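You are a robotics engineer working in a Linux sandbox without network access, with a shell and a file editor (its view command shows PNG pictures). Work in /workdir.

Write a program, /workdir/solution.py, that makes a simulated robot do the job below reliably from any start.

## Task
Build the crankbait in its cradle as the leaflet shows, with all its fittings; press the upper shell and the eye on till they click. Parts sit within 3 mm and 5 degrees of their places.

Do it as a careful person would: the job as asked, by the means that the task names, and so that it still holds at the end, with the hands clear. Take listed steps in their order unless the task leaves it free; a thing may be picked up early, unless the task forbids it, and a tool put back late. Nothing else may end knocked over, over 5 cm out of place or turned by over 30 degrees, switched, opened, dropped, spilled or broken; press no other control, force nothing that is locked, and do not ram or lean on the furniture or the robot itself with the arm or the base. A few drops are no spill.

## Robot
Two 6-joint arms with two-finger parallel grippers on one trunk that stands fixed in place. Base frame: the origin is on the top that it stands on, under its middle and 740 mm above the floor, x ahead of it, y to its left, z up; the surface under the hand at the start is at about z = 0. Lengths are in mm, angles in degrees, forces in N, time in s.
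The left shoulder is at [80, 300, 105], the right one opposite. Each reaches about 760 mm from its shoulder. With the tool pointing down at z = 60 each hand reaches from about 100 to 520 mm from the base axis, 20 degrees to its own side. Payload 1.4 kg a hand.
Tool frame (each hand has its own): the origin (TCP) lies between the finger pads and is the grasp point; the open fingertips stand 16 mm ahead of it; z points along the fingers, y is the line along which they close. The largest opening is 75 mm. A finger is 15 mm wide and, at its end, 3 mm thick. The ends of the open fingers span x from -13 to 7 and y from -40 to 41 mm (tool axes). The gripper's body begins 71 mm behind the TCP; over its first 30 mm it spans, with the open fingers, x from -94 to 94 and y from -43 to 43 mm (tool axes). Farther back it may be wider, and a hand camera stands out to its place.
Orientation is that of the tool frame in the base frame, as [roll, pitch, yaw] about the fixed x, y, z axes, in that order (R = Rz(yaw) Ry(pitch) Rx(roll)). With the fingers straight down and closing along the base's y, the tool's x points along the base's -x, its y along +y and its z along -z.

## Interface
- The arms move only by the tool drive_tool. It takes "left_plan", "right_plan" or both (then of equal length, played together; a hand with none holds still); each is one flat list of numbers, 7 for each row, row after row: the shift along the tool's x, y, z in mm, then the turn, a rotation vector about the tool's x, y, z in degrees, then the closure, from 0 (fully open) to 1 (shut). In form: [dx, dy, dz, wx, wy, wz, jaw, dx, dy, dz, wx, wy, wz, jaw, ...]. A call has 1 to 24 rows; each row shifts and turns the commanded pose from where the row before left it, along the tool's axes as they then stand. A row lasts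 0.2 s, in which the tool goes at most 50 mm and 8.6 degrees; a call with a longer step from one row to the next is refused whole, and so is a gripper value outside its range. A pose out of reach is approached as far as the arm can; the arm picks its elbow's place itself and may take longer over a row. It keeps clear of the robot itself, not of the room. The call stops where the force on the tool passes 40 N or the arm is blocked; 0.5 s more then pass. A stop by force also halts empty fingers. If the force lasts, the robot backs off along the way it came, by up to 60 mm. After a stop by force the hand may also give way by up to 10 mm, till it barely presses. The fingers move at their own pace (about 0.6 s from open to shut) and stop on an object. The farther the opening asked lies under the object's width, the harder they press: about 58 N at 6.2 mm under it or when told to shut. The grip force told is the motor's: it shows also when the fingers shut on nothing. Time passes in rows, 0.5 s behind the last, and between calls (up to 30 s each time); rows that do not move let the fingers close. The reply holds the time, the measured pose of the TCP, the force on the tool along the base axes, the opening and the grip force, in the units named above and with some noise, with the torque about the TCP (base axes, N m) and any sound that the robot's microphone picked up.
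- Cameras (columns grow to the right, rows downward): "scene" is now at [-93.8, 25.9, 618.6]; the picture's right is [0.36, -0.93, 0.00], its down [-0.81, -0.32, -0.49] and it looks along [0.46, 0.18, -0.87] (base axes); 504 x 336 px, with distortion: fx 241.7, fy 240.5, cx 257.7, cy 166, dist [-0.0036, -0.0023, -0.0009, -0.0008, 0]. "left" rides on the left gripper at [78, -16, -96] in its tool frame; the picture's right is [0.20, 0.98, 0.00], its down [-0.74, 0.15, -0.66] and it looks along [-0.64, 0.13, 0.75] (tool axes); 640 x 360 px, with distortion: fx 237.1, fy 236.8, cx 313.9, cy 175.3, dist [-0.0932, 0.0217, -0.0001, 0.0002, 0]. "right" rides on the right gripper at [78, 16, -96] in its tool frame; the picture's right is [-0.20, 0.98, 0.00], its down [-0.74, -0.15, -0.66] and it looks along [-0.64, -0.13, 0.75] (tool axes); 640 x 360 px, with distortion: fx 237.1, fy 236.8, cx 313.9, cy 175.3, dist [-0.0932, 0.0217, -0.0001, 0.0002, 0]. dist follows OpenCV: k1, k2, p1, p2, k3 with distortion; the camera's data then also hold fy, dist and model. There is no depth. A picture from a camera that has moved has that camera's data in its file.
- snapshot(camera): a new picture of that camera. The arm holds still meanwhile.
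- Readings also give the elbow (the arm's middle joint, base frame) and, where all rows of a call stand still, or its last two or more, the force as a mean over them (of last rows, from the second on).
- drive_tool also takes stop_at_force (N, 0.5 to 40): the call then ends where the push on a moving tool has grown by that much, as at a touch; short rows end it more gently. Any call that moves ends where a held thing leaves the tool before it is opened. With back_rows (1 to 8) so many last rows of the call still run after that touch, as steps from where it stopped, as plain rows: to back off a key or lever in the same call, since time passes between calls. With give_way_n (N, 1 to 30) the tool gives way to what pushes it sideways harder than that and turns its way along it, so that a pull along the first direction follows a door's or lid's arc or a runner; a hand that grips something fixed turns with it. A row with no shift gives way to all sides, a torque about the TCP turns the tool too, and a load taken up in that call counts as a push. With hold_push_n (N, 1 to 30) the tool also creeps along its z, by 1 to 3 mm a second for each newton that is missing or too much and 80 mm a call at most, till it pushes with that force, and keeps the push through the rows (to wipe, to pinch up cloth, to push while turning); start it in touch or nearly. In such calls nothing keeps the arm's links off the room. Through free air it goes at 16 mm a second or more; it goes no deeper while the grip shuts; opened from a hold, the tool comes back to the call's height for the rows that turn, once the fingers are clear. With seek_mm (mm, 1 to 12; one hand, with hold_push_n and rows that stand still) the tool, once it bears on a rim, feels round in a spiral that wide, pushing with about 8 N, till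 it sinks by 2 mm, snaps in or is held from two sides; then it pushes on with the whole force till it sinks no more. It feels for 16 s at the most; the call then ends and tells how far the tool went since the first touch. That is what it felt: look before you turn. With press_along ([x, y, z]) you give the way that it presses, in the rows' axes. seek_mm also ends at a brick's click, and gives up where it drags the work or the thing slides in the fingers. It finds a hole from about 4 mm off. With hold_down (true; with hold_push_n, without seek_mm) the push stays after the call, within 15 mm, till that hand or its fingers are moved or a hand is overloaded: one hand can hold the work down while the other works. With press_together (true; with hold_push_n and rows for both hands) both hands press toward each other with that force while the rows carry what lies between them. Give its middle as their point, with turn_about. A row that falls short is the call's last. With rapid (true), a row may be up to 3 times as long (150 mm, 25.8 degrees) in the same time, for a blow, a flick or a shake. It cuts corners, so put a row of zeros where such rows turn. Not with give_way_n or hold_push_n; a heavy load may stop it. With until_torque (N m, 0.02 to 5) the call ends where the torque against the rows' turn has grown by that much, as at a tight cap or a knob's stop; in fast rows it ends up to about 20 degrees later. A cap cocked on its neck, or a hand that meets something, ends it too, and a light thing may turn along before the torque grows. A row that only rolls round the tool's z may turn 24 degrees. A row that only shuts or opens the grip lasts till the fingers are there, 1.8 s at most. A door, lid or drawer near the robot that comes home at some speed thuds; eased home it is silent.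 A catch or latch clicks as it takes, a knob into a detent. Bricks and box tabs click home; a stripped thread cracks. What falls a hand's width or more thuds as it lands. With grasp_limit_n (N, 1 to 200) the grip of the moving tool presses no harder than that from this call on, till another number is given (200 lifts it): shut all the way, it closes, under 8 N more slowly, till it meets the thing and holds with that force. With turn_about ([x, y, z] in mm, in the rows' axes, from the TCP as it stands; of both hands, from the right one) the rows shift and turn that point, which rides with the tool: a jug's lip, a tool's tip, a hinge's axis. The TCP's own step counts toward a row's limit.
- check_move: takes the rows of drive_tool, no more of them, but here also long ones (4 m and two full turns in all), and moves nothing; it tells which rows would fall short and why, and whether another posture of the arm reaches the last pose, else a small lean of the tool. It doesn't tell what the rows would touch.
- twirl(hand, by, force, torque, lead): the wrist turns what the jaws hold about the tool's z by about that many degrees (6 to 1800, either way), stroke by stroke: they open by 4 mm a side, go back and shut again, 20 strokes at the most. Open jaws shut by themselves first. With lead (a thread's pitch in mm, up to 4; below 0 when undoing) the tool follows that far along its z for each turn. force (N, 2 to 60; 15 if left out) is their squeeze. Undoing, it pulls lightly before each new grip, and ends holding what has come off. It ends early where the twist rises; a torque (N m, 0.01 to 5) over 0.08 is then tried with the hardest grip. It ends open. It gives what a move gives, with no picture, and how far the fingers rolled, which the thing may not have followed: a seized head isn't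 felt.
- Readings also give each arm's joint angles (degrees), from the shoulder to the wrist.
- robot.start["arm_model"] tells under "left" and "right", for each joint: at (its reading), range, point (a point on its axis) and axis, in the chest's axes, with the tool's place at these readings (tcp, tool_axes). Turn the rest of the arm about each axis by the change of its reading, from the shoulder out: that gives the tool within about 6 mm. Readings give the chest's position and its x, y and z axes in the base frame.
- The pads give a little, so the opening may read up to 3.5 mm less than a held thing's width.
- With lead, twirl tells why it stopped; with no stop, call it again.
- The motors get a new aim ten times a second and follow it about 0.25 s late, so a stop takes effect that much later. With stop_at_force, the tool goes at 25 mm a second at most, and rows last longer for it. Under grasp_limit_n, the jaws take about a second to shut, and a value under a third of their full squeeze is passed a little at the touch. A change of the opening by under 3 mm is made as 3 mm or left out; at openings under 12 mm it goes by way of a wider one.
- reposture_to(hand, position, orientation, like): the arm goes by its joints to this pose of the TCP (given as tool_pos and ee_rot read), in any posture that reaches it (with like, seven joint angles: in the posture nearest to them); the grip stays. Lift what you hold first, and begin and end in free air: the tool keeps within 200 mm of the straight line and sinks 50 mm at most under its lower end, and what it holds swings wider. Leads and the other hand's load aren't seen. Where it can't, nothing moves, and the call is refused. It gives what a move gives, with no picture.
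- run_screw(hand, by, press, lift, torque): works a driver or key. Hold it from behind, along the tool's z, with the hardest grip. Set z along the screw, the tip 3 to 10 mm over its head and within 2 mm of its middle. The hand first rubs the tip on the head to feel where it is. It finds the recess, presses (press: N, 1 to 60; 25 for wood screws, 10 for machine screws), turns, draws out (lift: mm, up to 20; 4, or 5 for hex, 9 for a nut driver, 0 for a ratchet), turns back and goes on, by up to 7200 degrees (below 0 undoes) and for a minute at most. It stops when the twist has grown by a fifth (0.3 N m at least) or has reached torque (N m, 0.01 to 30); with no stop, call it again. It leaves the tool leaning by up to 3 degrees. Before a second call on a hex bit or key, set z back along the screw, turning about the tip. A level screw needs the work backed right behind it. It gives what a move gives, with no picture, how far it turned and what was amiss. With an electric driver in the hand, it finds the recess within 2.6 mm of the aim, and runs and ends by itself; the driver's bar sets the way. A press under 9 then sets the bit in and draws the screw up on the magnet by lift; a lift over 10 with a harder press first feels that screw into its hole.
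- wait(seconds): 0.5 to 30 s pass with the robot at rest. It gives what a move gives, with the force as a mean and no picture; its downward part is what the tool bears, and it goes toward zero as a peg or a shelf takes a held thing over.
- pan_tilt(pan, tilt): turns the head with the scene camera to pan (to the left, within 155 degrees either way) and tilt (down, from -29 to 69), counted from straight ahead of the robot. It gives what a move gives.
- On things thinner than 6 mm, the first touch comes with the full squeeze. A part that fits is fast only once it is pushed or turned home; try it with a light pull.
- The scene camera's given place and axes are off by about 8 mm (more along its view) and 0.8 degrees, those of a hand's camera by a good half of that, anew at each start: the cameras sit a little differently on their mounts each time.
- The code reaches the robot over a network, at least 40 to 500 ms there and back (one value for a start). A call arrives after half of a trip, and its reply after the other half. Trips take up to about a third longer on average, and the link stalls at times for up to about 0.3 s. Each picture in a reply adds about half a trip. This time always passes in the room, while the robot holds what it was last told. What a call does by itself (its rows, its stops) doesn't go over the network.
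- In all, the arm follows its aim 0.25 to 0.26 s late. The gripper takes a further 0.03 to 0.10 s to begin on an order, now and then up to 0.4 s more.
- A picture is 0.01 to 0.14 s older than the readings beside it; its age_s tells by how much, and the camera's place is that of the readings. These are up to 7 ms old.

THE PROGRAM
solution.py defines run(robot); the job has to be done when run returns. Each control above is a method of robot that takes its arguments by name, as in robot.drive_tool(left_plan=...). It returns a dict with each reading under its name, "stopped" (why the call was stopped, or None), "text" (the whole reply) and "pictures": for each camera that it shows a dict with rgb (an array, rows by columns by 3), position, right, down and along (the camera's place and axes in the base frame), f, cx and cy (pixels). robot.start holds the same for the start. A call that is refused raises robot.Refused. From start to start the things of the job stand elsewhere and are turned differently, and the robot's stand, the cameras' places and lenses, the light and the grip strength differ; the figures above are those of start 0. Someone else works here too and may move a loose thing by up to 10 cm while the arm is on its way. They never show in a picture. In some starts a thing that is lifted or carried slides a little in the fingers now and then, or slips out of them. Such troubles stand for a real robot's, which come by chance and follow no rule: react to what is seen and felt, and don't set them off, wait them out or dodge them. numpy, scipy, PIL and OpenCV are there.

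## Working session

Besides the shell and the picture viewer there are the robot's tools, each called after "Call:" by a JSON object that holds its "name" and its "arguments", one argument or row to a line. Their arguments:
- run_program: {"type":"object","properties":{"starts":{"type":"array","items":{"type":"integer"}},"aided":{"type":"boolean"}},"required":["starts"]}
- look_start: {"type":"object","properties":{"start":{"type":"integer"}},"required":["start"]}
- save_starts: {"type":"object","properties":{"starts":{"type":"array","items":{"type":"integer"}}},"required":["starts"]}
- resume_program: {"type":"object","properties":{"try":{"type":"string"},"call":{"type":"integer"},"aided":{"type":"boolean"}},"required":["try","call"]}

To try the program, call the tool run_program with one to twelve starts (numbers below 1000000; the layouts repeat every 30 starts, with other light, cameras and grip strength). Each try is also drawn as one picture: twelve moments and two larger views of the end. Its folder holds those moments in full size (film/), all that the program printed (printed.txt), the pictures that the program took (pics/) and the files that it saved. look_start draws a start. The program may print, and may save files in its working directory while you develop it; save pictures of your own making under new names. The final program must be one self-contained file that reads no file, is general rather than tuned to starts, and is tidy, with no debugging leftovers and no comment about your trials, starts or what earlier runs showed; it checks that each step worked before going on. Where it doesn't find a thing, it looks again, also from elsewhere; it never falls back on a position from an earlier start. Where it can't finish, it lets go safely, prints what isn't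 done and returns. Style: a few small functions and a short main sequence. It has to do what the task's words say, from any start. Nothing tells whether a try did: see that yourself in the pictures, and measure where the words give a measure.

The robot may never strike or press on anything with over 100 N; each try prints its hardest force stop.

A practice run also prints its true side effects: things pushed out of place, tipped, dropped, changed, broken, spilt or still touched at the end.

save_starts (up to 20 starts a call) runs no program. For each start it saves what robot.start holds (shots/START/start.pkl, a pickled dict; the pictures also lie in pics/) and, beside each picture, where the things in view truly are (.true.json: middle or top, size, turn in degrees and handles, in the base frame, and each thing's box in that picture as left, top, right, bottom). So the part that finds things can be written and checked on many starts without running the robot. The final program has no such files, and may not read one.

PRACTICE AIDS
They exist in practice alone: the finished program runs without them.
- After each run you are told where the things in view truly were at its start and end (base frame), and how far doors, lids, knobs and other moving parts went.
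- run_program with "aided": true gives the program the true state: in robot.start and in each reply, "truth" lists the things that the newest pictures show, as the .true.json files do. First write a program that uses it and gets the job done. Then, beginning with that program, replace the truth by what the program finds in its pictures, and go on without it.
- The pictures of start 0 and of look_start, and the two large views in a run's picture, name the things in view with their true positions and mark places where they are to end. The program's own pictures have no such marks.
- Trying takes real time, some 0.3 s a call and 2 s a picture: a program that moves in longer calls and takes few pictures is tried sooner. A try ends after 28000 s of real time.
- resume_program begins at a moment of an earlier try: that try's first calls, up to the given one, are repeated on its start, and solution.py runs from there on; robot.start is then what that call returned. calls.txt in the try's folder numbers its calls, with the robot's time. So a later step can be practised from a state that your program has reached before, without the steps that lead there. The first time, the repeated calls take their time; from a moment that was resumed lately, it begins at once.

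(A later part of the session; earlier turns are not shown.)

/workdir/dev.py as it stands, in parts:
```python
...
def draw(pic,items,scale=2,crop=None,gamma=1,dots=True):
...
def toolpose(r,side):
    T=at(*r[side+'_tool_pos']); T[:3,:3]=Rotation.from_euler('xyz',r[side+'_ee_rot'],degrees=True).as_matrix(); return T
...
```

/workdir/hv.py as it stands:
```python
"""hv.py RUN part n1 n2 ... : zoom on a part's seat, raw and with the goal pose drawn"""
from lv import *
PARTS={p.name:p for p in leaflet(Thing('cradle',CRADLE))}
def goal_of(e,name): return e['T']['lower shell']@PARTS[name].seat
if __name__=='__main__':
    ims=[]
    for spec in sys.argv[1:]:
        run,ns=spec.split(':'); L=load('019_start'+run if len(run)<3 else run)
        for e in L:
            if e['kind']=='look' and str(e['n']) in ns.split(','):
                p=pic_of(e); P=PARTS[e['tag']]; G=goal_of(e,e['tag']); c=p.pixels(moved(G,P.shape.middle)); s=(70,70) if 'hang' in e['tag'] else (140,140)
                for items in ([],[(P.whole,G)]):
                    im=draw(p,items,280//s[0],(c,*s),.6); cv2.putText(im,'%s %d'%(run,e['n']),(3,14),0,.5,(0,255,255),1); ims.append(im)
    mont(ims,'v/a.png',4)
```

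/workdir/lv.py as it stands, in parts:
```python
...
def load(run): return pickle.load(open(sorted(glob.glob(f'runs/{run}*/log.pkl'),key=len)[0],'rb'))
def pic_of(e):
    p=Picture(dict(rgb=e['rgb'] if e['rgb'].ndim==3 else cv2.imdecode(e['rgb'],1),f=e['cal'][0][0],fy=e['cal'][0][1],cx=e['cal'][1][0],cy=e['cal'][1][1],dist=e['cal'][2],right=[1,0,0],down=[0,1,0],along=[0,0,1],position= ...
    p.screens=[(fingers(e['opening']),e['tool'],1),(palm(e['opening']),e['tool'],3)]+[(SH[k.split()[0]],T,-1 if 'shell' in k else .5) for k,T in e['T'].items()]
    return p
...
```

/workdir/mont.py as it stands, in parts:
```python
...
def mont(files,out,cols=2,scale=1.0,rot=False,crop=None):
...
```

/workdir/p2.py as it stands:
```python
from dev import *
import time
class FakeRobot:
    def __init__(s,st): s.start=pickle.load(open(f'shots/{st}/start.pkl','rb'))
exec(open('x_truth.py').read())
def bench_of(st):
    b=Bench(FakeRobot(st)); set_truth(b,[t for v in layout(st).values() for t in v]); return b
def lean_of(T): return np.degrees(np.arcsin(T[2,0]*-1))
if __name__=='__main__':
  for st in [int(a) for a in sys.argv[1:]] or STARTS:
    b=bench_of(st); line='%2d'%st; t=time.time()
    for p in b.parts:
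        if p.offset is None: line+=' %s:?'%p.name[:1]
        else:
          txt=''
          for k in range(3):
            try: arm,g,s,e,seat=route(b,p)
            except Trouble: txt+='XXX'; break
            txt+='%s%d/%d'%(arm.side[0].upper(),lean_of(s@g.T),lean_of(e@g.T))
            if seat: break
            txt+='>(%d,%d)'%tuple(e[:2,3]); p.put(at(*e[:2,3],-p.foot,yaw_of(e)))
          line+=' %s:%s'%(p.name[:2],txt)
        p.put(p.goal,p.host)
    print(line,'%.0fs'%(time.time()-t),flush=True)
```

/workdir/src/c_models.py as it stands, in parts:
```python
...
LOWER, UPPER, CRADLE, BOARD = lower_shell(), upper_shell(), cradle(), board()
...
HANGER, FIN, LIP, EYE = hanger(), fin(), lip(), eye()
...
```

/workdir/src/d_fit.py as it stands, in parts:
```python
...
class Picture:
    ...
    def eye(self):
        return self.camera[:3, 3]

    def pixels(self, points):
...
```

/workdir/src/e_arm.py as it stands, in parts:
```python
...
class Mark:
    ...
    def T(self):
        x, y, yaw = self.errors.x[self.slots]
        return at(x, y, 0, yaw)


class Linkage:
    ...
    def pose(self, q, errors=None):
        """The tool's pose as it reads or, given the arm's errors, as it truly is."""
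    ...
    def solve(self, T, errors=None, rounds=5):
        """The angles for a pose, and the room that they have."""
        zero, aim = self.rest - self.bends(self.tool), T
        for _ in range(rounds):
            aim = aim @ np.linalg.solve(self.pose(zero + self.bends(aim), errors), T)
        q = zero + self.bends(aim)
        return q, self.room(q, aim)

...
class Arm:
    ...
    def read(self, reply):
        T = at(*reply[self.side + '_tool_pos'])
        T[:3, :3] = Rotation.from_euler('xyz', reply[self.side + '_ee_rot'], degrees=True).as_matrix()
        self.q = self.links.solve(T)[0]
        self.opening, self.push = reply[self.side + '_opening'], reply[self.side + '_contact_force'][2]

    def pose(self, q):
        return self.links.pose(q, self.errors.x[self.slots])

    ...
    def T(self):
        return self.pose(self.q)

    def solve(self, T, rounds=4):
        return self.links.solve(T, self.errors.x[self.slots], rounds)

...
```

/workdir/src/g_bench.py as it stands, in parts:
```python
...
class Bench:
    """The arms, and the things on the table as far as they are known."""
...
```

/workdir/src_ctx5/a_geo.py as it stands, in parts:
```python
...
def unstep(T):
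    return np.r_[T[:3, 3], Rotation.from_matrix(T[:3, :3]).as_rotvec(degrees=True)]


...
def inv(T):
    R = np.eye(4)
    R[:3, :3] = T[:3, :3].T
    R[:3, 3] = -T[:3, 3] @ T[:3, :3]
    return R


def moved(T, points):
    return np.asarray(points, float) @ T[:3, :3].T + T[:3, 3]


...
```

```bash
cd /workdir; cat > jv.py <<'EOF'
"""joint misses at line_up looks"""
from hv import *
from p2 import FakeRobot
np.set_printoptions(precision=2,linewidth=200)
for spec in sys.argv[1:]:
    st,a,b=map(int,spec.split(':')); L=load('019_start%d'%st); B=Bench(FakeRobot(st)); A={x.side:x for x in B.arms}
    for e in L:
        if not a<=e['n']<=b: continue
        if e['kind']=='look':
            B_=inv(goal_of(e,e['tag']))@e['T'][e['tag']]
            print(e['n'],e['where'][:14],'q',e['q'].round(1),'q-aim',(e['q']-e['aim']).round(2),'belief',B_[:3,3].round(1))
        elif e['kind']=='drive_tool':
            side='left' if 'left_plan' in e['kw'] else 'right'; r=e['r']; A[side].read(r); print('   #%d'%e['n'],len(e['kw'][side+'_plan'])//7,'rows q',A[side].q.round(2),r[side+'_tool_pos'],r[side+'_contact_force'],r['text'][:0], [l for l in r['text'].split('\n') if 'reach' in l or 'short' in l])
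EOF
python3 jv.py 13:204:226 7:99:125 2>&1 | cut -c1-230 | head -70
```

```text
   #204 1 rows q [ 62.64  -7.28 128.72  62.48 109.32 -78.29] [238.3, 163.7, 74.9] [-0.4, -1.5, 1.0]  []
205 track1399<inse q [ 63.   -7.2 128.7  62.4 109.3 -78. ] q-aim [ 0.74  0.62 -0.84  0.71  0.49  0.86] belief [ 1.3 -2.8 38.7]
   #206 14 rows q [ 62.33  -5.3  134.47  53.99 108.96 -78.36] [238.0, 164.7, 43.4] [-0.1, -0.6, -0.4]  []
207 watch1474<line q [ 62.6  -5.2 134.4  54.  108.8 -78.1] q-aim [ 0.46 -0.02 -0.03 -0.01 -0.01  0.4 ] belief [ 0.1 -1.7  7.2]
   #208 12 rows q [ 62.03  -5.28 134.56  53.81 108.66 -79.23] [238.5, 164.7, 42.4] [-0.4, 1.6, -1.2]  []
209 watch1474<line q [ 62.4  -5.2 134.5  53.8 108.5 -78.9] q-aim [ 0.31 -0.06  0.11 -0.23 -0.23  0.  ] belief [ 1.1 -2.   6. ]
   #210 12 rows q [ 62.19  -5.12 134.24  54.24 108.82 -78.8 ] [238.3, 164.6, 43.5] [0.1, 0.3, 0.2]  []
211 watch1474<line q [ 62.6  -5.  134.1  54.2 108.7 -78.4] q-aim [ 0.43  0.13 -0.23  0.06 -0.13  0.32] belief [ 0.7 -1.3  7.2]
   #212 5 rows q [ 62.18  -4.53 134.55  53.82 109.03 -78.94] [238.5, 165.5, 40.7] [-0.4, 0.1, -0.6]  []
   #213 12 rows q [ 62.39  -4.31 135.07  52.77 109.8  -78.84] [240.0, 165.1, 39.0] [0.3, -0.4, 1.1]  []
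214 watch1474<work q [ 62.8  -4.2 135.   52.8 109.7 -78.4] q-aim [ 0.42 -0.1  -0.58  0.88  0.88  0.24] belief [-0.4  0.8  3.3]
   #215 7 rows q [ 62.36  -7.76 129.09  61.61 109.81 -78.88] [241.1, 163.3, 75.5] [1.1, 0.1, 0.2]  []
   #216 1 rows q [ 62.2   -7.75 129.08  61.64 109.3  -78.83] [240.3, 163.3, 74.7] [0.4, 0.4, 0.5]  []
217 track1399<inse q [ 62.5  -7.7 129.   61.6 109.2 -78.5] q-aim [ 0.39 -0.12 -0.33  0.21  0.41  0.23] belief [ 2.1 -1.3 38.4]
   #218 14 rows q [ 62.1   -5.13 134.26  54.02 108.65 -79.05] [238.6, 163.9, 43.1] [-0.7, 0.2, -0.2]  []
219 watch1474<line q [ 62.5  -5.  134.1  54.  108.5 -78.7] q-aim [ 0.36 -0.07 -0.04 -0.   -0.24  0.17] belief [ 0.5 -2.   6.7]
   #220 12 rows q [ 62.17  -4.85 134.02  54.19 108.82 -78.82] [238.9, 163.6, 43.4] [1.4, -0.1, -0.3]  []
221 watch1474<line q [ 62.5  -4.8 134.   54.1 108.7 -78.5] q-aim [ 0.38  0.15 -0.15 -0.03 -0.07  0.35] belief [ 0.8 -1.6  7.1]
   #222 12 rows q [ 62.24  -4.71 134.12  54.07 108.79 -78.72] [238.5, 163.7, 42.5] [-0.8, 0.2, 0.2]  []
223 watch1474<line q [ 62.6  -4.6 134.1  54.  108.7 -78.3] q-aim [ 0.39  0.21 -0.08 -0.05 -0.13  0.47] belief [ 0.6 -2.6  6. ]
   #224 5 rows q [ 62.15  -4.46 134.62  53.42 108.88 -78.77] [238.6, 164.6, 39.8] [-0.4, -1.1, 0.0]  []
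   #225 12 rows q [ 61.97  -4.27 135.6   51.97 109.44 -79.03] [240.2, 166.0, 36.1] [-0.6, 0.4, 1.6]  []
226 watch1474<work q [ 62.3  -4.1 135.5  51.9 109.3 -78.7] q-aim [ 0.24 -0.17  0.    0.15  0.48  0.14] belief [-0.3  0.2  0.1]
   #99 16 rows q [ 66.64  56.13  31.3   82.74  85.78 -16.12] [250.7, 141.5, 78.6] [-2.6, -6.1, -1.8]  []
100 track1399<inse q [ 66.7  56.3  30.9  83.   85.7 -16.1] q-aim [-0.29  0.17 -1.66  0.7   0.5   0.43] belief [ 5.9  0.9 42.1]
   #101 14 rows q [ 67.15  53.71  44.    73.59  85.09 -16.08] [243.9, 141.7, 43.4] [-0.9, 0.3, -0.1]  []
   #102 12 rows q [ 67.12  53.05  45.82  72.62  85.21 -16.31] [243.8, 139.5, 40.8] [2.6, 4.9, 1.6]  []
   #103 12 rows q [ 66.92  53.5   44.21  73.72  85.02 -16.12] [245.1, 140.0, 44.2] [2.4, 6.7, 2.1]  []
104 watch1474<line q [ 67.   53.6  44.3  73.8  85.1 -16.1] q-aim [-0.07  0.27 -0.16  0.2   0.04  0.  ] belief [-1.  -2.   5.2]
   #105 12 rows q [ 66.88  52.86  45.3   72.45  85.27 -15.72] [246.5, 141.4, 44.5] [-0.2, -1.9, -1.4]  []
106 watch1474<line q [ 67.   53.1  44.9  72.7  85.3 -15.7] q-aim [ 0.02  0.16 -0.32  0.12  0.07  0.05] belief [1.4 0.4 7.2]
   #107 12 rows q [ 67.02  52.67  45.37  72.58  85.27 -15.68] [245.2, 141.3, 45.8] [0.0, 0.7, 0.2]  []
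108 watch1474<line q [ 67.1  52.9  45.   72.9  85.3 -15.6] q-aim [ 0.09  0.02 -0.27  0.22  0.09  0.06] belief [-0.6  0.6  8.6]
   #109 5 rows q [ 67.16  52.7   45.73  72.06  85.36 -15.54] [244.6, 142.4, 44.0] [-1.9, -5.5, -1.8]  []
   #110 12 rows q [ 67.04  52.42  47.1   70.68  85.26 -15.64] [245.6, 142.9, 40.2] [2.2, 5.0, 0.8]  []
111 watch1474<work q [ 67.1  52.5  47.2  70.7  85.2 -15.6] q-aim [ 0.11 -0.1  -0.57  0.24 -0.01  0.01] belief [-0.1  1.3  2.1]
   #112 7 rows q [ 67.07  54.87  33.    81.31  85.17 -15.66] [246.0, 145.0, 81.5] [-1.2, -5.3, -0.5]  []
   #113 1 rows q [ 66.92  54.7   34.58  80.96  85.16 -15.66] [245.8, 141.5, 76.2] [1.5, 4.2, 0.6]  []
114 track1399<inse q [ 67.1  55.1  33.8  81.5  85.2 -15.6] q-aim [ 0.04 -0.28 -0.3   0.02  0.02 -0.05] belief [-0.2  1.4 40. ]
   #115 14 rows q [ 67.5   61.39  27.89  84.2   86.25 -16.01] [245.5, 144.4, 50.5] [1.5, 3.4, 0.6]  []
   #116 12 rows q [ 67.36  64.15  23.63  86.57  86.49 -16.18] [247.5, 144.0, 45.8] [-1.9, -3.4, 0.5]  []
   #117 12 rows q [ 67.59  61.99  27.48  84.31  86.25 -15.93] [244.8, 144.9, 47.3] [-1.9, -4.1, -0.4]  []
118 watch1474<line q [ 67.6  61.9  27.6  84.3  86.4 -15.8] q-aim [ 0.02 -0.16 -0.17 -0.25 -0.01  0.12] belief [0.1 2.6 9.9]
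   #119 12 rows q [ 67.44  61.77  29.87  83.13  86.42 -16.01] [245.5, 141.9, 39.2] [-0.4, -0.9, 0.6]  []
   #120 12 rows q [ 67.53  61.6   28.42  84.31  86.5  -16.  ] [245.0, 142.0, 46.7] [-0.8, -2.1, -0.8]  []
   #121 12 rows q [ 67.36  62.44  27.9   84.53  86.46 -15.89] [246.1, 141.4, 42.1] [1.8, 5.2, 1.6]  []
122 watch1474<line q [ 67.5  62.7  27.6  84.7  86.5 -15.8] q-aim [ 0.04  0.33 -0.05  0.05  0.09  0.12] belief [-0.  -0.4  3.3]
   #123 3 rows q [ 67.35  61.23  30.49  82.83  86.47 -15.89] [246.2, 141.4, 41.0] [-2.6, -5.2, -1.6]  []
   #124 12 rows q [ 67.51  61.41  29.93  82.47  86.56 -16.01] [246.5, 144.8, 41.7] [-2.2, -4.9, -1.2]  []
125 watch1474<work q [ 67.5  61.5  29.9  82.5  86.5 -16. ] q-aim [ 0.03  0.88 -2.96  1.35  0.02  0.02] belief [1.8 2.5 4.4]
```

```bash
cd /workdir; cat > kv.py <<'EOF'
from hv import *
import json
from p2 import FakeRobot
np.set_printoptions(precision=2,linewidth=200)
for d in sorted(glob.glob('runs/019_start*/log.pkl')):
    st=int(d.split('start')[1].split('/')[0]); L=pickle.load(open(d,'rb')); B=Bench(FakeRobot(st)); A={x.side:x for x in B.arms}; D={'left':[],'right':[]}; J={'left':[],'right':[]}
    for e in L:
        if e['kind']=='drive_tool': last=e['r']
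        if e['kind']=='look':
            a=A[e['side']]; D[a.side].append(unstep(inv(toolpose(last,a.side))@a.links.pose(e['q'])))
    for s in D: print(st,s,len(D[s]),'median',np.median(D[s],0),'mad',1.5*np.median(abs(D[s]-np.median(D[s],0)),0))
EOF
python3 kv.py 2>&1 | head -24; ls runs/019_start13/pics | head -8; cat runs/019_start13/pics/$(ls runs/019_start13/pics | grep json | head -4 | tail -1) | head -c 900
```

```text
0 left 160 median [-0.2   0.5  -0.21 -0.05  0.06 -0.03] mad [0.52 0.61 0.21 0.05 0.04 0.04]
0 right 39 median [-0.63  0.02 -0.21  0.02  0.04  0.05] mad [0.33 0.42 0.26 0.06 0.05 0.06]
1 left 16 median [-0.09  0.12  0.12  0.02  0.09  0.05] mad [0.68 0.27 0.2  0.08 0.06 0.08]
1 right 101 median [-0.55 -0.06  0.22  0.06  0.    0.04] mad [0.39 0.4  0.23 0.06 0.06 0.05]
13 left 140 median [-0.73  0.55 -0.02 -0.11 -0.05 -0.05] mad [1.08 0.69 0.37 0.08 0.11 0.05]
13 right 61 median [-0.57 -0.35  0.01 -0.09 -0.08 -0.05] mad [0.44 0.53 0.26 0.1  0.09 0.04]
15 left 112 median [-0.69  0.53  0.14  0.02 -0.01 -0.02] mad [0.59 0.34 0.15 0.05 0.06 0.05]
15 right 12 median [-0.74 -0.16 -0.06  0.04 -0.04 -0.05] mad [0.24 0.56 0.26 0.06 0.05 0.06]
17 left 54 median [-0.09 -1.1  -0.11  0.03  0.02  0.01] mad [0.65 0.6  0.26 0.07 0.05 0.06]
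17 right 151 median [ 0.54  0.12 -0.11 -0.02  0.01  0.03] mad [0.75 0.51 0.23 0.06 0.05 0.04]
2 left 26 median [-0.96 -0.49 -0.18  0.06 -0.05  0.03] mad [0.52 1.08 0.28 0.09 0.04 0.03]
2 right 13 median [ 0.1  -0.18 -0.1   0.09 -0.01 -0.02] mad [0.66 0.3  0.14 0.12 0.07 0.05]
21 left 149 median [ 0.08  0.39 -0.16 -0.06  0.05  0.03] mad [0.51 0.53 0.21 0.07 0.07 0.05]
21 right 48 median [-0.52  0.03 -0.03 -0.06 -0.06 -0.  ] mad [0.28 0.49 0.23 0.09 0.07 0.04]
5 left 23 median [-1.07  0.38 -0.1  -0.09 -0.07 -0.06] mad [0.34 1.03 0.12 0.08 0.08 0.05]
5 right 17 median [ 0.44 -0.23  0.17  0.01  0.01  0.03] mad [0.2  0.38 0.32 0.06 0.07 0.06]
7 left 128 median [ 0.03  0.28  0.06 -0.05  0.09 -0.03] mad [0.45 0.72 0.26 0.1  0.09 0.06]
7 right 54 median [-0.23  0.5   0.24 -0.1   0.1  -0.03] mad [0.33 0.6  0.4  0.1  0.09 0.04]
000_left.json
000_left.png
000_right.json
000_right.png
000_scene.json
000_scene.png
002_left.json
002_left.png
{"position": [320.2, 278.3, 211.5], "right": [-0.2065, 0.9784, -0.0109], "down": [0.7429, 0.164, 0.649], "along": [0.6368, 0.1259, -0.7607], "f": 237.1, "cx": 313.9, "cy": 175.3, "fy": 236.8, "dist": [-0.0932, 0.0217, -0.0001, 0.0002, 0], "model": "radial", "age_s": 0.022}
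```

```bash
cd /workdir; cat > kv.py <<'EOF'
from hv import *
import json
from p2 import FakeRobot
np.set_printoptions(precision=2,linewidth=200)
for d in sorted(glob.glob('runs/019_start*/log.pkl')):
    st=int(d.split('start')[1].split('/')[0]); L=pickle.load(open(d,'rb')); B=Bench(FakeRobot(st)); A={x.side:x for x in B.arms}; D={'left':[],'right':[]}
    for e in L:
        if e['kind']=='drive_tool': last=e['r']; rows=len(list(e['kw'].values())[0])//7
        if e['kind']=='look':
            a=A[e['side']]; T=toolpose(last,a.side); D[a.side].append((T,a.links.pose(e['q']),'line_up' in e['where'] or 'pick' in e['where'],e['q']-a.links.solve(T)[0],e['aim']-e['q']))
    for s in D:
        X=[x for x in D[s] if x[2]]
        if len(X)<25: continue
        M=np.vstack([np.c_[np.eye(3),x[0][:3,:3]] for x in X]); y=np.concatenate([(x[1]-x[0])[:3,3] for x in X]); c=np.linalg.lstsq(M.T@M+.01*np.eye(6),M.T@y,rcond=None)[0]; r=(y-M@c).reshape(-1,3)
        c2=np.linalg.lstsq(M[:,3:],y,rcond=None)[0]; r2=(y-M[:,3:]@c2).reshape(-1,3)
        print(st,s,len(X),'world',c[:3],'tool',c[3:],'res',1.5*np.median(abs(r),0),'tool only',c2,1.5*np.median(abs(r2),0))
EOF
python3 kv.py 2>&1 | head -24; python3 - <<'EOF'
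import pickle,glob
L=pickle.load(open('/workdir/runs/019_start13/log.pkl','rb'))
for e in L:
    if e['kind']=='drive_tool' and e['n'] in(206,208): print(e['r']['text'][:1200])
EOF
```

```text
0 left 78 world [ 0.15 -0.59 -0.8 ] tool [-0.02  0.81 -0.93] res [0.22 0.15 0.18] tool only [-0.21  0.74 -0.19] [0.27 0.96 0.2 ]
1 right 41 world [-0.36  0.22  0.89] tool [-0.75 -0.27  1.04] res [0.2  0.21 0.2 ] tool only [-0.66  0.07  0.16] [0.3  0.31 0.21]
13 left 45 world [-0.62 -0.66 -0.93] tool [-0.55  0.49 -0.93] res [0.17 0.27 0.23] tool only [-0.82  0.41 -0.12] [0.98 1.12 0.19]
15 left 48 world [-0.34 -0.38 -0.51] tool [-0.45  0.5  -0.31] res [0.19 0.23 0.15] tool only [-0.65  0.56  0.2 ] [0.42 0.39 0.15]
17 right 35 world [ 0.68 -0.23  0.95] tool [0.58 0.37 0.79] res [0.18 0.16 0.12] tool only [ 0.51  0.12 -0.12] [0.88 0.39 0.18]
21 left 40 world [ 0.07 -0.7  -0.7 ] tool [ 0.07  0.67 -0.94] res [0.18 0.19 0.13] tool only [ 0.16  0.54 -0.22] [0.27 0.86 0.15]
7 left 32 world [ 0.32 -0.58 -0.77] tool [ 0.32  0.47 -0.72] res [0.22 0.28 0.25] tool only [0.19 0.46 0.13] [0.41 0.65 0.21]
clock: 665.9
left_tool_pos: [238.0, 164.7, 43.4]
left_ee_rot: [179.3, -19.2, 38.9]
left_contact_force: [-0.1, -0.6, -0.4]
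left_moment: [-0.02, -0.04, -0.02]
left_opening: 11.2
left_grasp_force: 40.2
left_joint angles: [62.3, -5.4, 0.0, 134.4, 54.1, 108.9, -78.4]
left_elbow: [57.7, 303.9, 368.0]
right_tool_pos: [177.5, -342.6, 202.5]
right_ee_rot: [-179.8, 29.9, 159.9]
right_contact_force: [-0.2, 0.0, 0.8]
right_moment: [0.03, 0.0, 0.04]
right_opening: 24.8
right_grasp_force: 0.1
right_joint angles: [-19.5, -44.9, 0.0, 114.8, 80.2, 90.5, 0.6]
right_elbow: [-96.9, -245.1, 292.0]
left joints allow a turn about the tool's z of: [30.0, -210.0]
chest position: [-0.1, 0.1, 105.1]
chest axes: [[1.0, 0.0, 0.0], [0.0, 1.0, 0.0], [0.0, 0.0, 1.0]]
head pan, tilt: [35.7, 49.5]
clock: 671.6
left_tool_pos: [238.5, 164.7, 42.4]
left_ee_rot: [179.6, -18.9, 38.3]
left_contact_force: [-0.4, 1.6, -1.2]
left_moment: [0.0, -0.01, -0.03]
left_opening: 11.2
left_grasp_force: 39.5
left_joint angles: [62.0, -5.3, 0.0, 134.6, 53.9, 108.7, -79.2]
left_elbow: [57.7, 303.9, 368.0]
right_tool_pos: [177.5, -342.6, 202.5]
right_ee_rot: [-179.8, 29.9, 159.9]
right_contact_force: [0.1, -0.2, 0.0]
right_moment: [-0.03, -0.02, -0.01]
right_opening: 24.8
right_grasp_force: 0.1
right_joint angles: [-19.5, -44.9, 0.0, 114.8, 80.2, 90.5, 0.6]
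right_elbow: [-96.9, -245.1, 292.0]
left joints allow a turn about the tool's z of: [30.0, -210.0]
chest position: [-0.1, 0.1, 105.1]
chest axes: [[1.0, 0.0, 0.0], [0.0, 1.0, 0.0], [0.0, 0.0, 1.0]]
head pan, tilt: [35.7, 49.5]
```

```bash
cd /workdir; (python3 iv.py 0 365 378; python3 iv.py 0 395 405;python3 iv.py 0 423 437; echo 21; python3 iv.py 21 150 215 | grep -v -E "refit|pick"; echo fin 21;  python3 iv.py 21 420 458; echo fin 7; python3 iv.py 7 370 416;  echo fin 17; python3 iv.py 17 490 510) 2>&1 | sed 's/belief //; s/  */ /g' | head -90
```

```text
365 track<insert l F2 cbl s0.83 [-0.1 -4.8 33.3] rot [-1. 1. -1.] | true [ 1. -5. 34.] y-2 t3
367 watch<line_up l F-0 cl [-3.5 -1.3 7.9] rot [-10. 6. 0.] | true [-3. -1. 8.] y-1 t12
369 watch<line_up l F0 cl [-3. -2.3 9.5] rot [-10. 6. 0.] | true [-2. -2. 10.] y-1 t12
371 watch<line_up l F-1 l [-3.6 -1.8 8.6] rot [-10. 6. 0.] | true [-3. -1. 9.] y-1 t12
373 hook_in<hook_in l F0 cl [-1.9 -1.4 5.6] rot [-10. 6. -0.] | true [-2. -1. 6.] y-1 t12
375 hook_in<hook_in l F-0 cl [0.7 1.1 3.2] rot [-10. 6. -0.] | true [1. 2. 4.] y-1 t12
377 watch<hook_in l F-1 l [-0.1 1.1 0. ] rot [ 0. -0. -0.] | true [-0. 0. 1.] y0 t1
395 track<insert l F-0 cbl s0.83 [ 1.3 0. 37.1] rot [-1. -0. 0.] | true [ 0. 1. 37.] y0 t1
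397 watch<line_up l F-0 l [-1.8 -2.1 9. ] rot [-10. 6. 0.] | true [-2. -2. 9.] y-1 t10
400 hook_in<hook_in l F-0 cl [-1.5 -2.1 5.4] rot [-10. 6. 0.] | true [-2. -2. 5.] y-1 t10
402 hook_in<hook_in l F0 cl [0.9 0.2 3.9] rot [-10. 6. -1.] | true [0. 1. 4.] y-1 t10
404 watch<hook_in l F-0 bl [ 0.2 -0.4 0.4] rot [-0. -0. 0.] | true [-0. 2. -0.] y0 t3
423 track<insert l F1 cbl s0.85 [-1. 0.4 36.3] rot [ 1. -0. -1.] | true [-2. 2. 35.] y0 t3
425 watch<line_up l F-0 cl [-3. -0.7 9.1] rot [-10. 6. -0.] | true [-5. 0. 8.] y-2 t16
427 watch<line_up l F-0 cl [-2.3 -0.6 9.8] rot [-10. 6. 0.] | true [-4. 1. 9.] y-2 t15
429 watch<line_up l F-0 cl [-1.9 -0.7 9.7] rot [-10. 6. 0.] | true [-3. 0. 8.] y-2 t15
432 hook_in<hook_in l F-0 cl [-1.6 -1.3 6.2] rot [-10. 6. -0.] | true [-3. 0. 5.] y-2 t12
434 hook_in<hook_in l F-0 cl [1.1 0.6 4.4] rot [-10. 6. 0.] | true [0. 2. 4.] y-2 t11
436 watch<hook_in l F-1 cbl [0.6 0.4 0.2] rot [-0. -0. 0.] | true [-0. 2. -0.] y-1 t9
21
151 watch<work_in r F2 cl [ 0.2 -0. -0.2] rot [ 0. 0. -0.] | true [ 0. -1. -0.] y0 t2
155 view<examine r F0 cbl s0.26 [-0. -0. 0.] rot [0. 0. 0.] | true [ 0. -1. -0.] y0 t0
157 view<examine r F1 cbl s0.90 [-0. -0. 0.] rot [0. 0. 0.] | true [ 0. -1. -0.] y0 t0
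159 view<examine r F-1 cbl s0.86 [-1.7 -0.4 4.2] rot [5. 3. 0.] | true [ 0. -1. -0.] y0 t0
172 track<set_down l F-0 cbl s0.94 [-168.5 -143.1 -1.9] rot [ -0. -1. -101.] | true [-169. -144. -3.] y-102 t5
174 track<set_down l F-1 cbl s0.97 [-174. -142.1 -17.8] rot [ 0. 0. -102.] | true [-174. -143. -19.] y-103 t4
179 view<examine l F0 cbl s0.99 [-176.7 -143.7 -18.4] rot [ -1. 0. -102.] | true [-176. -145. -21.] y-103 t0
181 view<examine l F1 b s0.97 [-175.7 -144. -19.5] rot [ -2. 3. -102.] | true [-176. -145. -21.] y-103 t0
195 track<insert l F1 cl s0.90 [-0.1 -1.3 39.4] rot [ 0. -0. -1.] | true [-1. -2. 40.] y-1 t0
197 watch<line_up l F0 cl [-1.7 -0.4 9.7] rot [-10. 6. -0.] | true [-3. -1. 10.] y0 t12
199 watch<line_up l F0 cl [-1.3 -3.7 9.4] rot [-10. 6. -0.] | true [-2. -5. 10.] y-1 t12
201 watch<line_up l F0 cl [-1.7 -1.7 10.9] rot [-10. 6. -0.] | true [-3. -2. 11.] y-1 t12
203 hook_in<hook_in l F-0 cl [-1.7 -0.9 4.9] rot [-10. 6. 0.] | true [-3. -2. 5.] y0 t12
205 hook_in<hook_in l F0 cl [ 0.7 -0.5 4.9] rot [-10. 6. -0.] | true [ 1. -1. 5.] y-1 t12
207 watch<hook_in l F0 cl [-0.1 -1.9 2.5] rot [-1. -0. 0.] | true [ 0. -3. 3.] y0 t1
211 view<examine l F-1 cl s0.71 [ 0. -0. 0.] rot [0. 0. 0.] | true [ 0. -3. -2.] y4 t43
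213 view<examine l F-0 cbl s0.41 [ 0.7 -0.6 4.7] rot [ 7. -9. 0.] | true [ 0. -3. -2.] y4 t43
fin 21
424 pick<advance l F0 b [-193.1 -268.2 1. ] rot [ -0. 0. -112.] | true [-186. -271. 0.] y-109 t0
426 track<pick l F-1 b s0.87 [-189.9 -272.1 39.2] rot [ 0. -1. -112.] | true [-185. -275. 40.] y-109 t1
428 track<insert l F2 cl s0.89 [ 5.2 -5.2 44.8] rot [-1. -1. -1.] | true [ 5. -3. 46.] y1 t1
431 track<watch l F-1 c s0.73 [ 2.5 -2.1 12.2] rot [ -6. -10. 0.] | true [ 3. -1. 14.] y2 t12
433 track<watch l F0 c s0.72 [ 2. -2.7 13.1] rot [ -6. -10. -0.] | true [ 2. -1. 14.] y2 t12
435 track<watch l F-1 c s0.73 [ 1.5 -2.2 14. ] rot [ -6. -10. -0.] | true [ 2. -1. 14.] y2 t12
438 hook_in<hook_in l F-1 cl [ 0.9 -1.1 7.7] rot [ -6. -10. 0.] | true [1. 0. 8.] y2 t12
440 hook_in<hook_in l F-0 cl [-0.8 -0.2 6.5] rot [ -6. -10. -0.] | true [-2. 1. 8.] y1 t12
442 track<watch l F1 cl s0.84 [1.2 0.4 1.8] rot [-0. -0. -0.] | true [0. 2. 2.] y1 t0
445 track<insert l F0 cl s0.73 [ 2.3 0.2 37.4] rot [ 0. 0. -0.] | true [ 1. 2. 38.] y1 t0
447 track<watch l F-1 cl s0.88 [-0.5 -0.9 6.5] rot [-0. 0. 0.] | true [-2. 1. 8.] y1 t1
449 track<watch l F-2 cl s0.87 [0.3 0.1 7.6] rot [-0. 0. -0.] | true [-1. 1. 8.] y1 t0
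452 track<watch l F-1 cl s0.86 [0.8 0.1 0.7] rot [-0. -0. -0.] | true [0. 1. 2.] y1 t0
456 view<examine l F0 cl s0.90 [0. 0. 0.] rot [0. 0. 0.] | true [ 0. 1. -0.] y1 t0
458 view<examine l F-1 cl s0.87 [ 0.3 -0.3 1.5] rot [-0. 7. 0.] | true [ 0. 1. -0.] y1 t0
fin 7
373 pick<advance r F0 b [-119.3 -352.6 1. ] rot [ 0. 0. -122.] | true [-118. -353. 0.] y-122 t0
375 track<pick r F0 b s0.82 [-118.5 -352.5 36.8] rot [ 0. -0. -122.] | true [-118. -353. 36.] y-122 t0
377 track<insert r F-1 c s0.84 [ 3.9 0.5 40.3] rot [ 1. 0. -1.] | true [ 4. 1. 40.] y0 t1
381 track<watch r F1 s0.61 [ 1.7 -2.2 8.2] rot [-0. -0. -0.] | true [-0. -1. 8.] y0 t2
385 track<watch r F0 s0.58 [-0.1 -1.4 6.4] rot [-0. -0. 0.] | true [-2. 0. 6.] y0 t2
389 track<watch r F-1 c s0.62 [-1. 0.7 9.7] rot [ 0. -0. -0.] | true [-2. 2. 10.] y0 t2
392 track<watch r F2 s0.65 [0.5 1.1 1.3] rot [ 0. -1. -0.] | true [-0. 2. 2.] y0 t2
395 track<insert r F1 c s0.61 [ 0.6 -4.8 18.8] rot [-2. 1. -0.] | true [-0. -4. 18.] y0 t2
398 track<watch r F-0 s0.93 [-0.4 -1.6 11.6] rot [ -6. -10. -0.] | true [-2. -1. 12.] y1 t11
402 track<watch r F0 s0.96 [ 1.4 -1.4 14.5] rot [ -6. -10. 0.] | true [ 0. -1. 14.] y1 t12
406 hook_in<hook_in r F1 [ 2.1 -1.6 8.9] rot [ -6. -10. -0.] | true [0. 0. 8.] y1 t12
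408 hook_in<hook_in r F-1 [-0.7 1.5 10. ] rot [ -6. -10. -0.] | true [-2. 2. 10.] y1 t11
410 track<watch r F-0 s0.69 [ 1.3 -1.6 2.3] rot [-0. -1. -0.] | true [-0. 0. 2.] y0 t1
413 track<insert r F-1 s0.70 [-0.1 -4.3 22.8] rot [-2. 1. -0.] | true [-0. -4. 22.] y0 t1
fin 17
490 pick<advance r F0 b [-158.1 -351.4 1. ] rot [ 0. 0. -97.] | true [-160. -352. 0.] y-97 t1
492 track<pick r F-2 b s0.89 [-157.3 -350.7 35.6] rot [ -0. 0. -97.] | true [-161. -352. 36.] y-97 t1
494 track<insert r F-1 cbl s0.91 [ 0.3 -6. 43.7] rot [-1. -1. -1.] | true [ 0. -7. 44.] y-2 t2
497 track<watch r F-1 cl s0.89 [ 0.7 -0.1 9.6] rot [-0. -0. -0.] | true [ 1. -1. 10.] y-1 t0
499 track<watch r F-1 cl s0.87 [1.3 0. 9.4] rot [ 0. -0. 0.] | true [ 1. 0. 10.] y0 t1
501 track<watch r F1 cl s0.86 [ 0.9 -0.7 7.7] rot [-0. -0. -0.] | true [ 1. -1. 8.] y0 t0
504 track<watch r F-1 cl s0.81 [-0. -0.6 0.6] rot [-0. -0. -0.] | true [-0. -1. 2.] y0 t0
508 view<examine r F1 cl s0.85 [0. 0. 0.] rot [0. 0. 0.] | true [-0. -1. -0.] y-1 t0
510 view<examine r F-2 cbl s0.97 [-0.3 -0.2 -0.9] rot [-2. 5. -0.] | true [-0. -1. -0.] y-1 t0
```

```bash
cd /workdir; (echo 0; python3 iv.py 0 442 520; echo 7; python3 iv.py 7 284 312; echo 21; python3 iv.py 21 295 350;  echo 17; python3 iv.py 17 421 481) 2>&1 | sed 's/belief //; s/  */ /g' | head -120
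```

```text
0
442 view<examine l F-2 cl s0.81 [0.3 0.7 0.1] rot [ 0. -2. -1.] | true [-0. 2. -0.] y-1 t0
446 refit<pick r F-1 cbl s0.80 [264.7 -50.7 2. ] rot [ 0. 0. 91.] | true [265. -52. 2.] y90 t0
448 refit<pick r F0 cbl s0.66 [264.9 -50.6 2. ] rot [ 0. 0. 90.] | true [265. -52. 2.] y90 t0
452 pick<advance r F1 cbl [264.4 -49.8 2. ] rot [ 0. 0. 91.] | true [265. -52. 2.] y90 t0
454 track<pick r F-0 cbl s0.97 [263.8 -51.8 36.6] rot [ 0. -0. 91.] | true [265. -54. 37.] y90 t0
456 track<insert r F-1 bl s0.95 [-0.4 -0.1 34.9] rot [-0. -0. 0.] | true [-1. 1. 35.] y0 t2
460 track<watch r F1 bl s0.96 [ 0.4 -0.1 13.5] rot [ 0. -0. -1.] | true [-0. -0. 13.] y-1 t2
463 track<watch r F-2 bl s0.93 [-0.3 -0.1 8.1] rot [-0. -0. 0.] | true [-2. 0. 8.] y0 t3
465 track<watch r F-1 bl s0.99 [0.6 0.3 3.2] rot [-0. -0. 1.] | true [-1. 0. 3.] y0 t3
469 view<examine r F-1 cl s0.99 [-0. -0. 0.] rot [0. 0. 0.] | true [-3. -1. 0.] y1 t0
471 view<examine r F1 cbl s0.65 [-1.2 -2.2 -2.9] rot [2. 2. 2.] | true [-3. -1. 0.] y1 t0
475 refit<pick l F-0 cbl s0.42 [-1.4 -1.5 0. ] rot [ 0. -0. 2.] | true [-3. -1. 0.] y1 t0
478 view<examine l F1 cl s0.23 [-1.4 -1.4 0. ] rot [ 0. -0. 2.] | true [-3. -1. 0.] y1 t0
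481 view<examine l F0 cbl s0.23 [-2. -0.8 8.5] rot [ 2. -20. -179.] | true [-3. -1. 0.] y1 t0
486 refit<pick r F-1 cl s0.93 [-2.8 -0.6 -2.5] rot [-13. 1. 1.] | true [-3. -1. 0.] y1 t0
488 refit<pick r F-0 cl s0.38 [-3.7 2.6 -3.4] rot [-19. 2. 1.] | true [-3. -1. 0.] y1 t0
491 view<examine r F-2 cl s0.99 [-3.8 2.5 -3.4] rot [-19. 2. 1.] | true [-3. -1. 0.] y1 t0
493 view<examine r F0 l s0.64 [-2.2 -1.6 -4.3] rot [-3. 3. 1.] | true [-3. -1. 0.] y1 t0
496 refit<pick r F-1 c s0.75 [-1.8 -1.6 0. ] rot [-0. -0. 1.] | true [-3. -1. 0.] y1 t0
498 refit<pick r F1 c s0.83 [-2. -2.2 -0. ] rot [-0. 0. 1.] | true [-3. -1. 0.] y1 t0
501 pick<advance r F3 cl [-1.1 -3.2 -0. ] rot [-0. 0. 2.] | true [-3. 1. 0.] y1 t0
503 track<pick r F0 c s0.87 [-2.6 -1.7 38. ] rot [-1. 0. 2.] | true [-4. 2. 38.] y1 t1
505 track<insert r F-2 c s0.94 [-4. -0.4 42.7] rot [-1. 0. 1.] | true [-6. 2. 43.] y0 t1
507 track<watch r F0 c s0.88 [ 1. -0.5 13.4] rot [ 0. 0. -0.] | true [-0. 2. 13.] y-2 t1
510 track<watch r F-1 c s1.00 [-0.3 0.3 18.1] rot [-0. 0. -0.] | true [-2. 2. 18.] y-1 t1
513 track<set_down r F1 cl s0.97 [ 88. -153.5 4.1] rot [ 1. -1. -12.] | true [ 89. -155. 3.] y-11 t12
515 track<set_down r F-1 cl s0.99 [ 87.3 -154.8 -5.4] rot [ 0. 0. -12.] | true [ 88. -155. -7.] y-12 t12
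520 view<examine r F0 cl s0.96 [ 88.7 -154. -7. ] rot [ -0. 1. -12.] | true [ 86. -147. -23.] y-14 t90
7
284 view<examine r F-2 cl s0.92 [-0.6 -0. -1.4] rot [-0. 3. -0.] | true [-1. 1. -0.] y0 t0
288 refit<pick l F-2 cbl s0.57 [ 153.2 -274.8 2. ] rot [ 0. 0. 13.] | true [ 156. -274. 2.] y13 t0
290 refit<pick l F-0 cbl s0.58 [ 153.4 -274.5 2. ] rot [-0. -0. 13.] | true [ 156. -274. 2.] y13 t0
295 pick<advance l F0 cbl [ 153.5 -274.7 2. ] rot [-0. -0. 13.] | true [ 156. -274. 2.] y13 t0
297 track<pick l F1 cbl s0.81 [ 154.7 -276.1 40.4] rot [ 0. -0. 13.] | true [ 157. -275. 40.] y13 t0
299 track<insert l F1 cl s0.77 [-0.8 -3.1 37.3] rot [-1. -1. 0.] | true [-1. -4. 38.] y1 t1
301 track<watch l F-1 cl s0.85 [ 0.5 -1.1 14.7] rot [ 0. -0. 0.] | true [ 0. -2. 15.] y1 t1
303 track<watch l F0 cl s0.90 [ 1.6 0.2 15.8] rot [0. 0. 0.] | true [-1. -5. 17.] y0 t9
305 track<watch l F-0 cl s0.78 [ 0.7 -1.7 14.2] rot [-0. -0. 0.] | true [-3. -6. 15.] y1 t9
308 track<watch l F3 c s0.94 [-0.7 -2.7 12.2] rot [ 0. -1. 0.] | true [-4. -8. 14.] y0 t12
310 track<watch l F0 c s0.93 [ 3.2 -1.8 -1.4] rot [ 2. -0. -0.] | true [-1. -7. 2.] y0 t13
312 track<watch l F0 c s0.94 [ 2.5 0.9 -2. ] rot [0. 0. 0.] | true [-2. -6. 2.] y0 t15
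21
298 refit<pick l F-2 b s0.67 [ 73.8 -170.9 2. ] rot [ 0. 0. 24.] | true [ 75. -172. 2.] y24 t0
300 refit<pick l F-0 b s0.64 [ 73.4 -170.7 2. ] rot [-0. -0. 25.] | true [ 75. -172. 2.] y24 t0
303 pick<advance l F2 b [ 74.9 -168.2 2. ] rot [-0. -0. 24.] | true [ 75. -172. 2.] y24 t0
305 track<pick l F0 b s0.86 [ 76. -169.2 36.4] rot [ 0. 0. 24.] | true [ 77. -173. 36.] y24 t0
307 track<insert l F1 cbl s0.84 [ 7.4 -5.6 38.4] rot [ 1. 0. -0.] | true [ 8. -7. 38.] y0 t7
309 track<watch l F-0 cl s0.76 [ 1.3 1.7 13.7] rot [-0. 0. 0.] | true [ 2. 1. 13.] y0 t7
311 track<watch l F-0 cl s0.70 [ 0.5 1. 14.7] rot [ 0. 0. -0.] | true [ 1. 1. 14.] y0 t7
313 track<watch l F-0 cl s0.74 [ 1.1 -0.2 15.2] rot [0. 0. 0.] | true [ 2. -1. 15.] y0 t7
316 track<watch l F3 cl s0.65 [-1.3 0.1 9.3] rot [-0. -1. -1.] | true [-0. -1. 9.] y0 t6
318 track<watch l F7 cl s0.95 [-1.4 0.3 9.1] rot [ 0. -1. -0.] | true [-1. -2. 9.] y1 t5
321 track<insert l F1 cbl s0.98 [-0.6 0.7 36.2] rot [-1. 0. -0.] | true [-0. -4. 37.] y0 t7
323 track<watch l F0 bl s0.63 [ 0.8 1.3 14.5] rot [-0. -0. 0.] | true [ 1. -3. 16.] y1 t6
325 track<watch l F-0 bl s0.64 [-0.2 1.5 14.7] rot [-0. 0. -0.] | true [-0. -3. 16.] y1 t6
327 track<watch l F-1 cbl s0.67 [ 0.2 -0.7 15.4] rot [ 0. -0. -0.] | true [ 1. -5. 17.] y0 t6
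330 track<watch l F3 bl s0.62 [-0.6 -0.2 8.7] rot [ 0. -0. 0.] | true [-0. -5. 10.] y1 t6
332 track<watch l F7 cbl s0.62 [-0.8 -0.3 9.1] rot [ 0. -1. 0.] | true [-0. -5. 10.] y1 t6
335 track<insert l F2 cbl s0.90 [ 0.8 -1.7 38.7] rot [0. 1. 0.] | true [ 1. -6. 40.] y1 t7
337 track<watch l F-0 cl s0.93 [ 0.3 -0.8 15.4] rot [ 0. 0. -0.] | true [ 1. -4. 19.] y2 t7
339 track<watch l F1 cbl s0.99 [ 0.7 -0.8 15. ] rot [ 0. -0. -0.] | true [ 2. -5. 19.] y0 t9
341 track<watch l F-0 cbl s0.93 [-1.6 1.2 14.8] rot [-0. -0. -0.] | true [-0. -2. 20.] y1 t10
344 track<watch l F0 cb s0.95 [-1. -0.7 9.1] rot [-0. -1. 0.] | true [-0. -5. 15.] y0 t14
346 track<watch l F5 cb s0.94 [-1.1 -3.2 9.3] rot [ 0. -2. 1.] | true [-0. -7. 16.] y1 t16
349 track<set_down l F0 cb s0.88 [ -99.2 -137.6 11.9] rot [ 0. -0. -43.] | true [ -98. -144. 18.] y-42 t14
17
424 refit<pick r F-1 b s0.89 [ 85.1 -232.6 2. ] rot [ 0. 0. 37.] | true [ 83. -233. 2.] y37 t0
426 refit<pick r F-1 b s0.82 [ 85.1 -232.5 2. ] rot [ 0. 0. 37.] | true [ 83. -233. 2.] y37 t0
429 pick<advance r F0 b [ 85. -232.7 2. ] rot [ 0. 0. 37.] | true [ 83. -233. 2.] y37 t0
431 track<pick r F-1 b s0.95 [ 85.6 -233.6 37.1] rot [ 0. 0. 37.] | true [ 84. -234. 37.] y37 t0
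433 track<insert r F-1 cbl s0.90 [-0.5 -5.5 36.3] rot [1. 0. 0.] | true [-2. -5. 36.] y0 t1
435 track<watch r F-1 c s0.86 [-0.5 -1.8 14.4] rot [-0. -0. 0.] | true [-1. -2. 15.] y0 t1
437 track<watch r F-0 c s0.90 [-0.4 -2.8 15.2] rot [ 0. -0. 0.] | true [-1. -3. 15.] y0 t1
439 track<watch r F-0 c s0.84 [-0.1 -1.5 15.4] rot [ 0. -0. -0.] | true [-1. -1. 16.] y0 t1
442 track<watch r F2 c s0.91 [ 0.2 -1.8 9.8] rot [0. 0. 0.] | true [-0. -1. 10.] y0 t1
444 track<watch r F0 c s0.76 [-3.1 -1.1 1. ] rot [1. 1. 0.] | true [-4. -1. 1.] y0 t1
446 track<watch r F1 c s0.81 [-2.1 -0.1 0.3] rot [ 0. -0. -0.] | true [-3. -0. 0.] y0 t1
450 view<examine r F-1 cl s0.90 [ 0. -0. 0.] rot [0. 0. 0.] | true [-3. -0. 0.] y0 t0
452 view<examine r F2 cl s0.97 [1. 0.9 2. ] rot [ 2. -2. 1.] | true [-3. -0. 0.] y0 t0
455 refit<pick r F-1 cbl s0.85 [-2.1 -1.3 0. ] rot [0. 0. 1.] | true [-3. -0. 0.] y0 t0
457 refit<pick r F-0 c s0.81 [-1.6 -1.8 -0. ] rot [0. 0. 1.] | true [-3. -0. 0.] y0 t0
460 pick<advance r F0 c [-1.7 -1.7 -0. ] rot [0. 0. 1.] | true [-3. -0. 0.] y0 t0
462 track<pick r F-1 cbl s0.91 [-1.6 -1.7 35.2] rot [0. 0. 1.] | true [-3. -0. 35.] y0 t1
464 track<insert r F-1 cbl s0.92 [ 0.8 0.6 36.6] rot [1. 1. 1.] | true [-1. 2. 37.] y0 t2
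466 track<watch r F-1 cl s0.79 [ 0.1 2. 13.9] rot [-0. 0. -0.] | true [-2. 4. 14.] y-1 t3
468 track<watch r F-0 cl s0.84 [-0.1 0.2 15.3] rot [ 0. 0. -0.] | true [-2. 2. 16.] y-1 t2
471 track<watch r F2 c s0.86 [-0.7 0. 10.3] rot [ 0. 0. -0.] | true [-2. 2. 11.] y-1 t1
473 track<watch r F0 c s0.85 [-0.2 -3.6 1.3] rot [-1. -1. -0.] | true [-1. -1. 1.] y-1 t2
475 track<watch r F2 c s0.74 [ 0.9 -1.6 0.3] rot [ 0. 0. -0.] | true [-0. 1. 0.] y-1 t1
479 view<examine r F0 cl s0.89 [0. 0. 0.] rot [ 0. 0. -0.] | true [-0. -0. 0.] y-1 t0
481 view<examine r F0 cl s0.97 [ 0.3 -0.4 -1.1] rot [ 2. -2. -1.] | true [-0. -0. 0.] y-1 t0
```

```bash
cd /workdir; python3 - <<'EOF'
from hv import *
ims=[]
for st,ns in ((21,(305,307,313,316,321,327,330,344)),(7,(301,303,308,310))):
  for e in load('019_start%d'%st):
    if e['kind']=='look' and e['n'] in ns:
        p=pic_of(e); f=[f for f in e['fits'] if f[0]==['LIP']][-1]; c=p.pixels(moved(f[1],LIP.middle))
        im=draw(p,[(LIP,f[1]),(LOWER,e['T']['lower shell'])],3,(c,110,130),.8); cv2.putText(im,'%d %d'%(st,e['n']),(3,14),0,.5,(0,255,255),1); ims.append(im)
mont(ims,'v/a.png',4)
EOF
```

```text
(no output)
```

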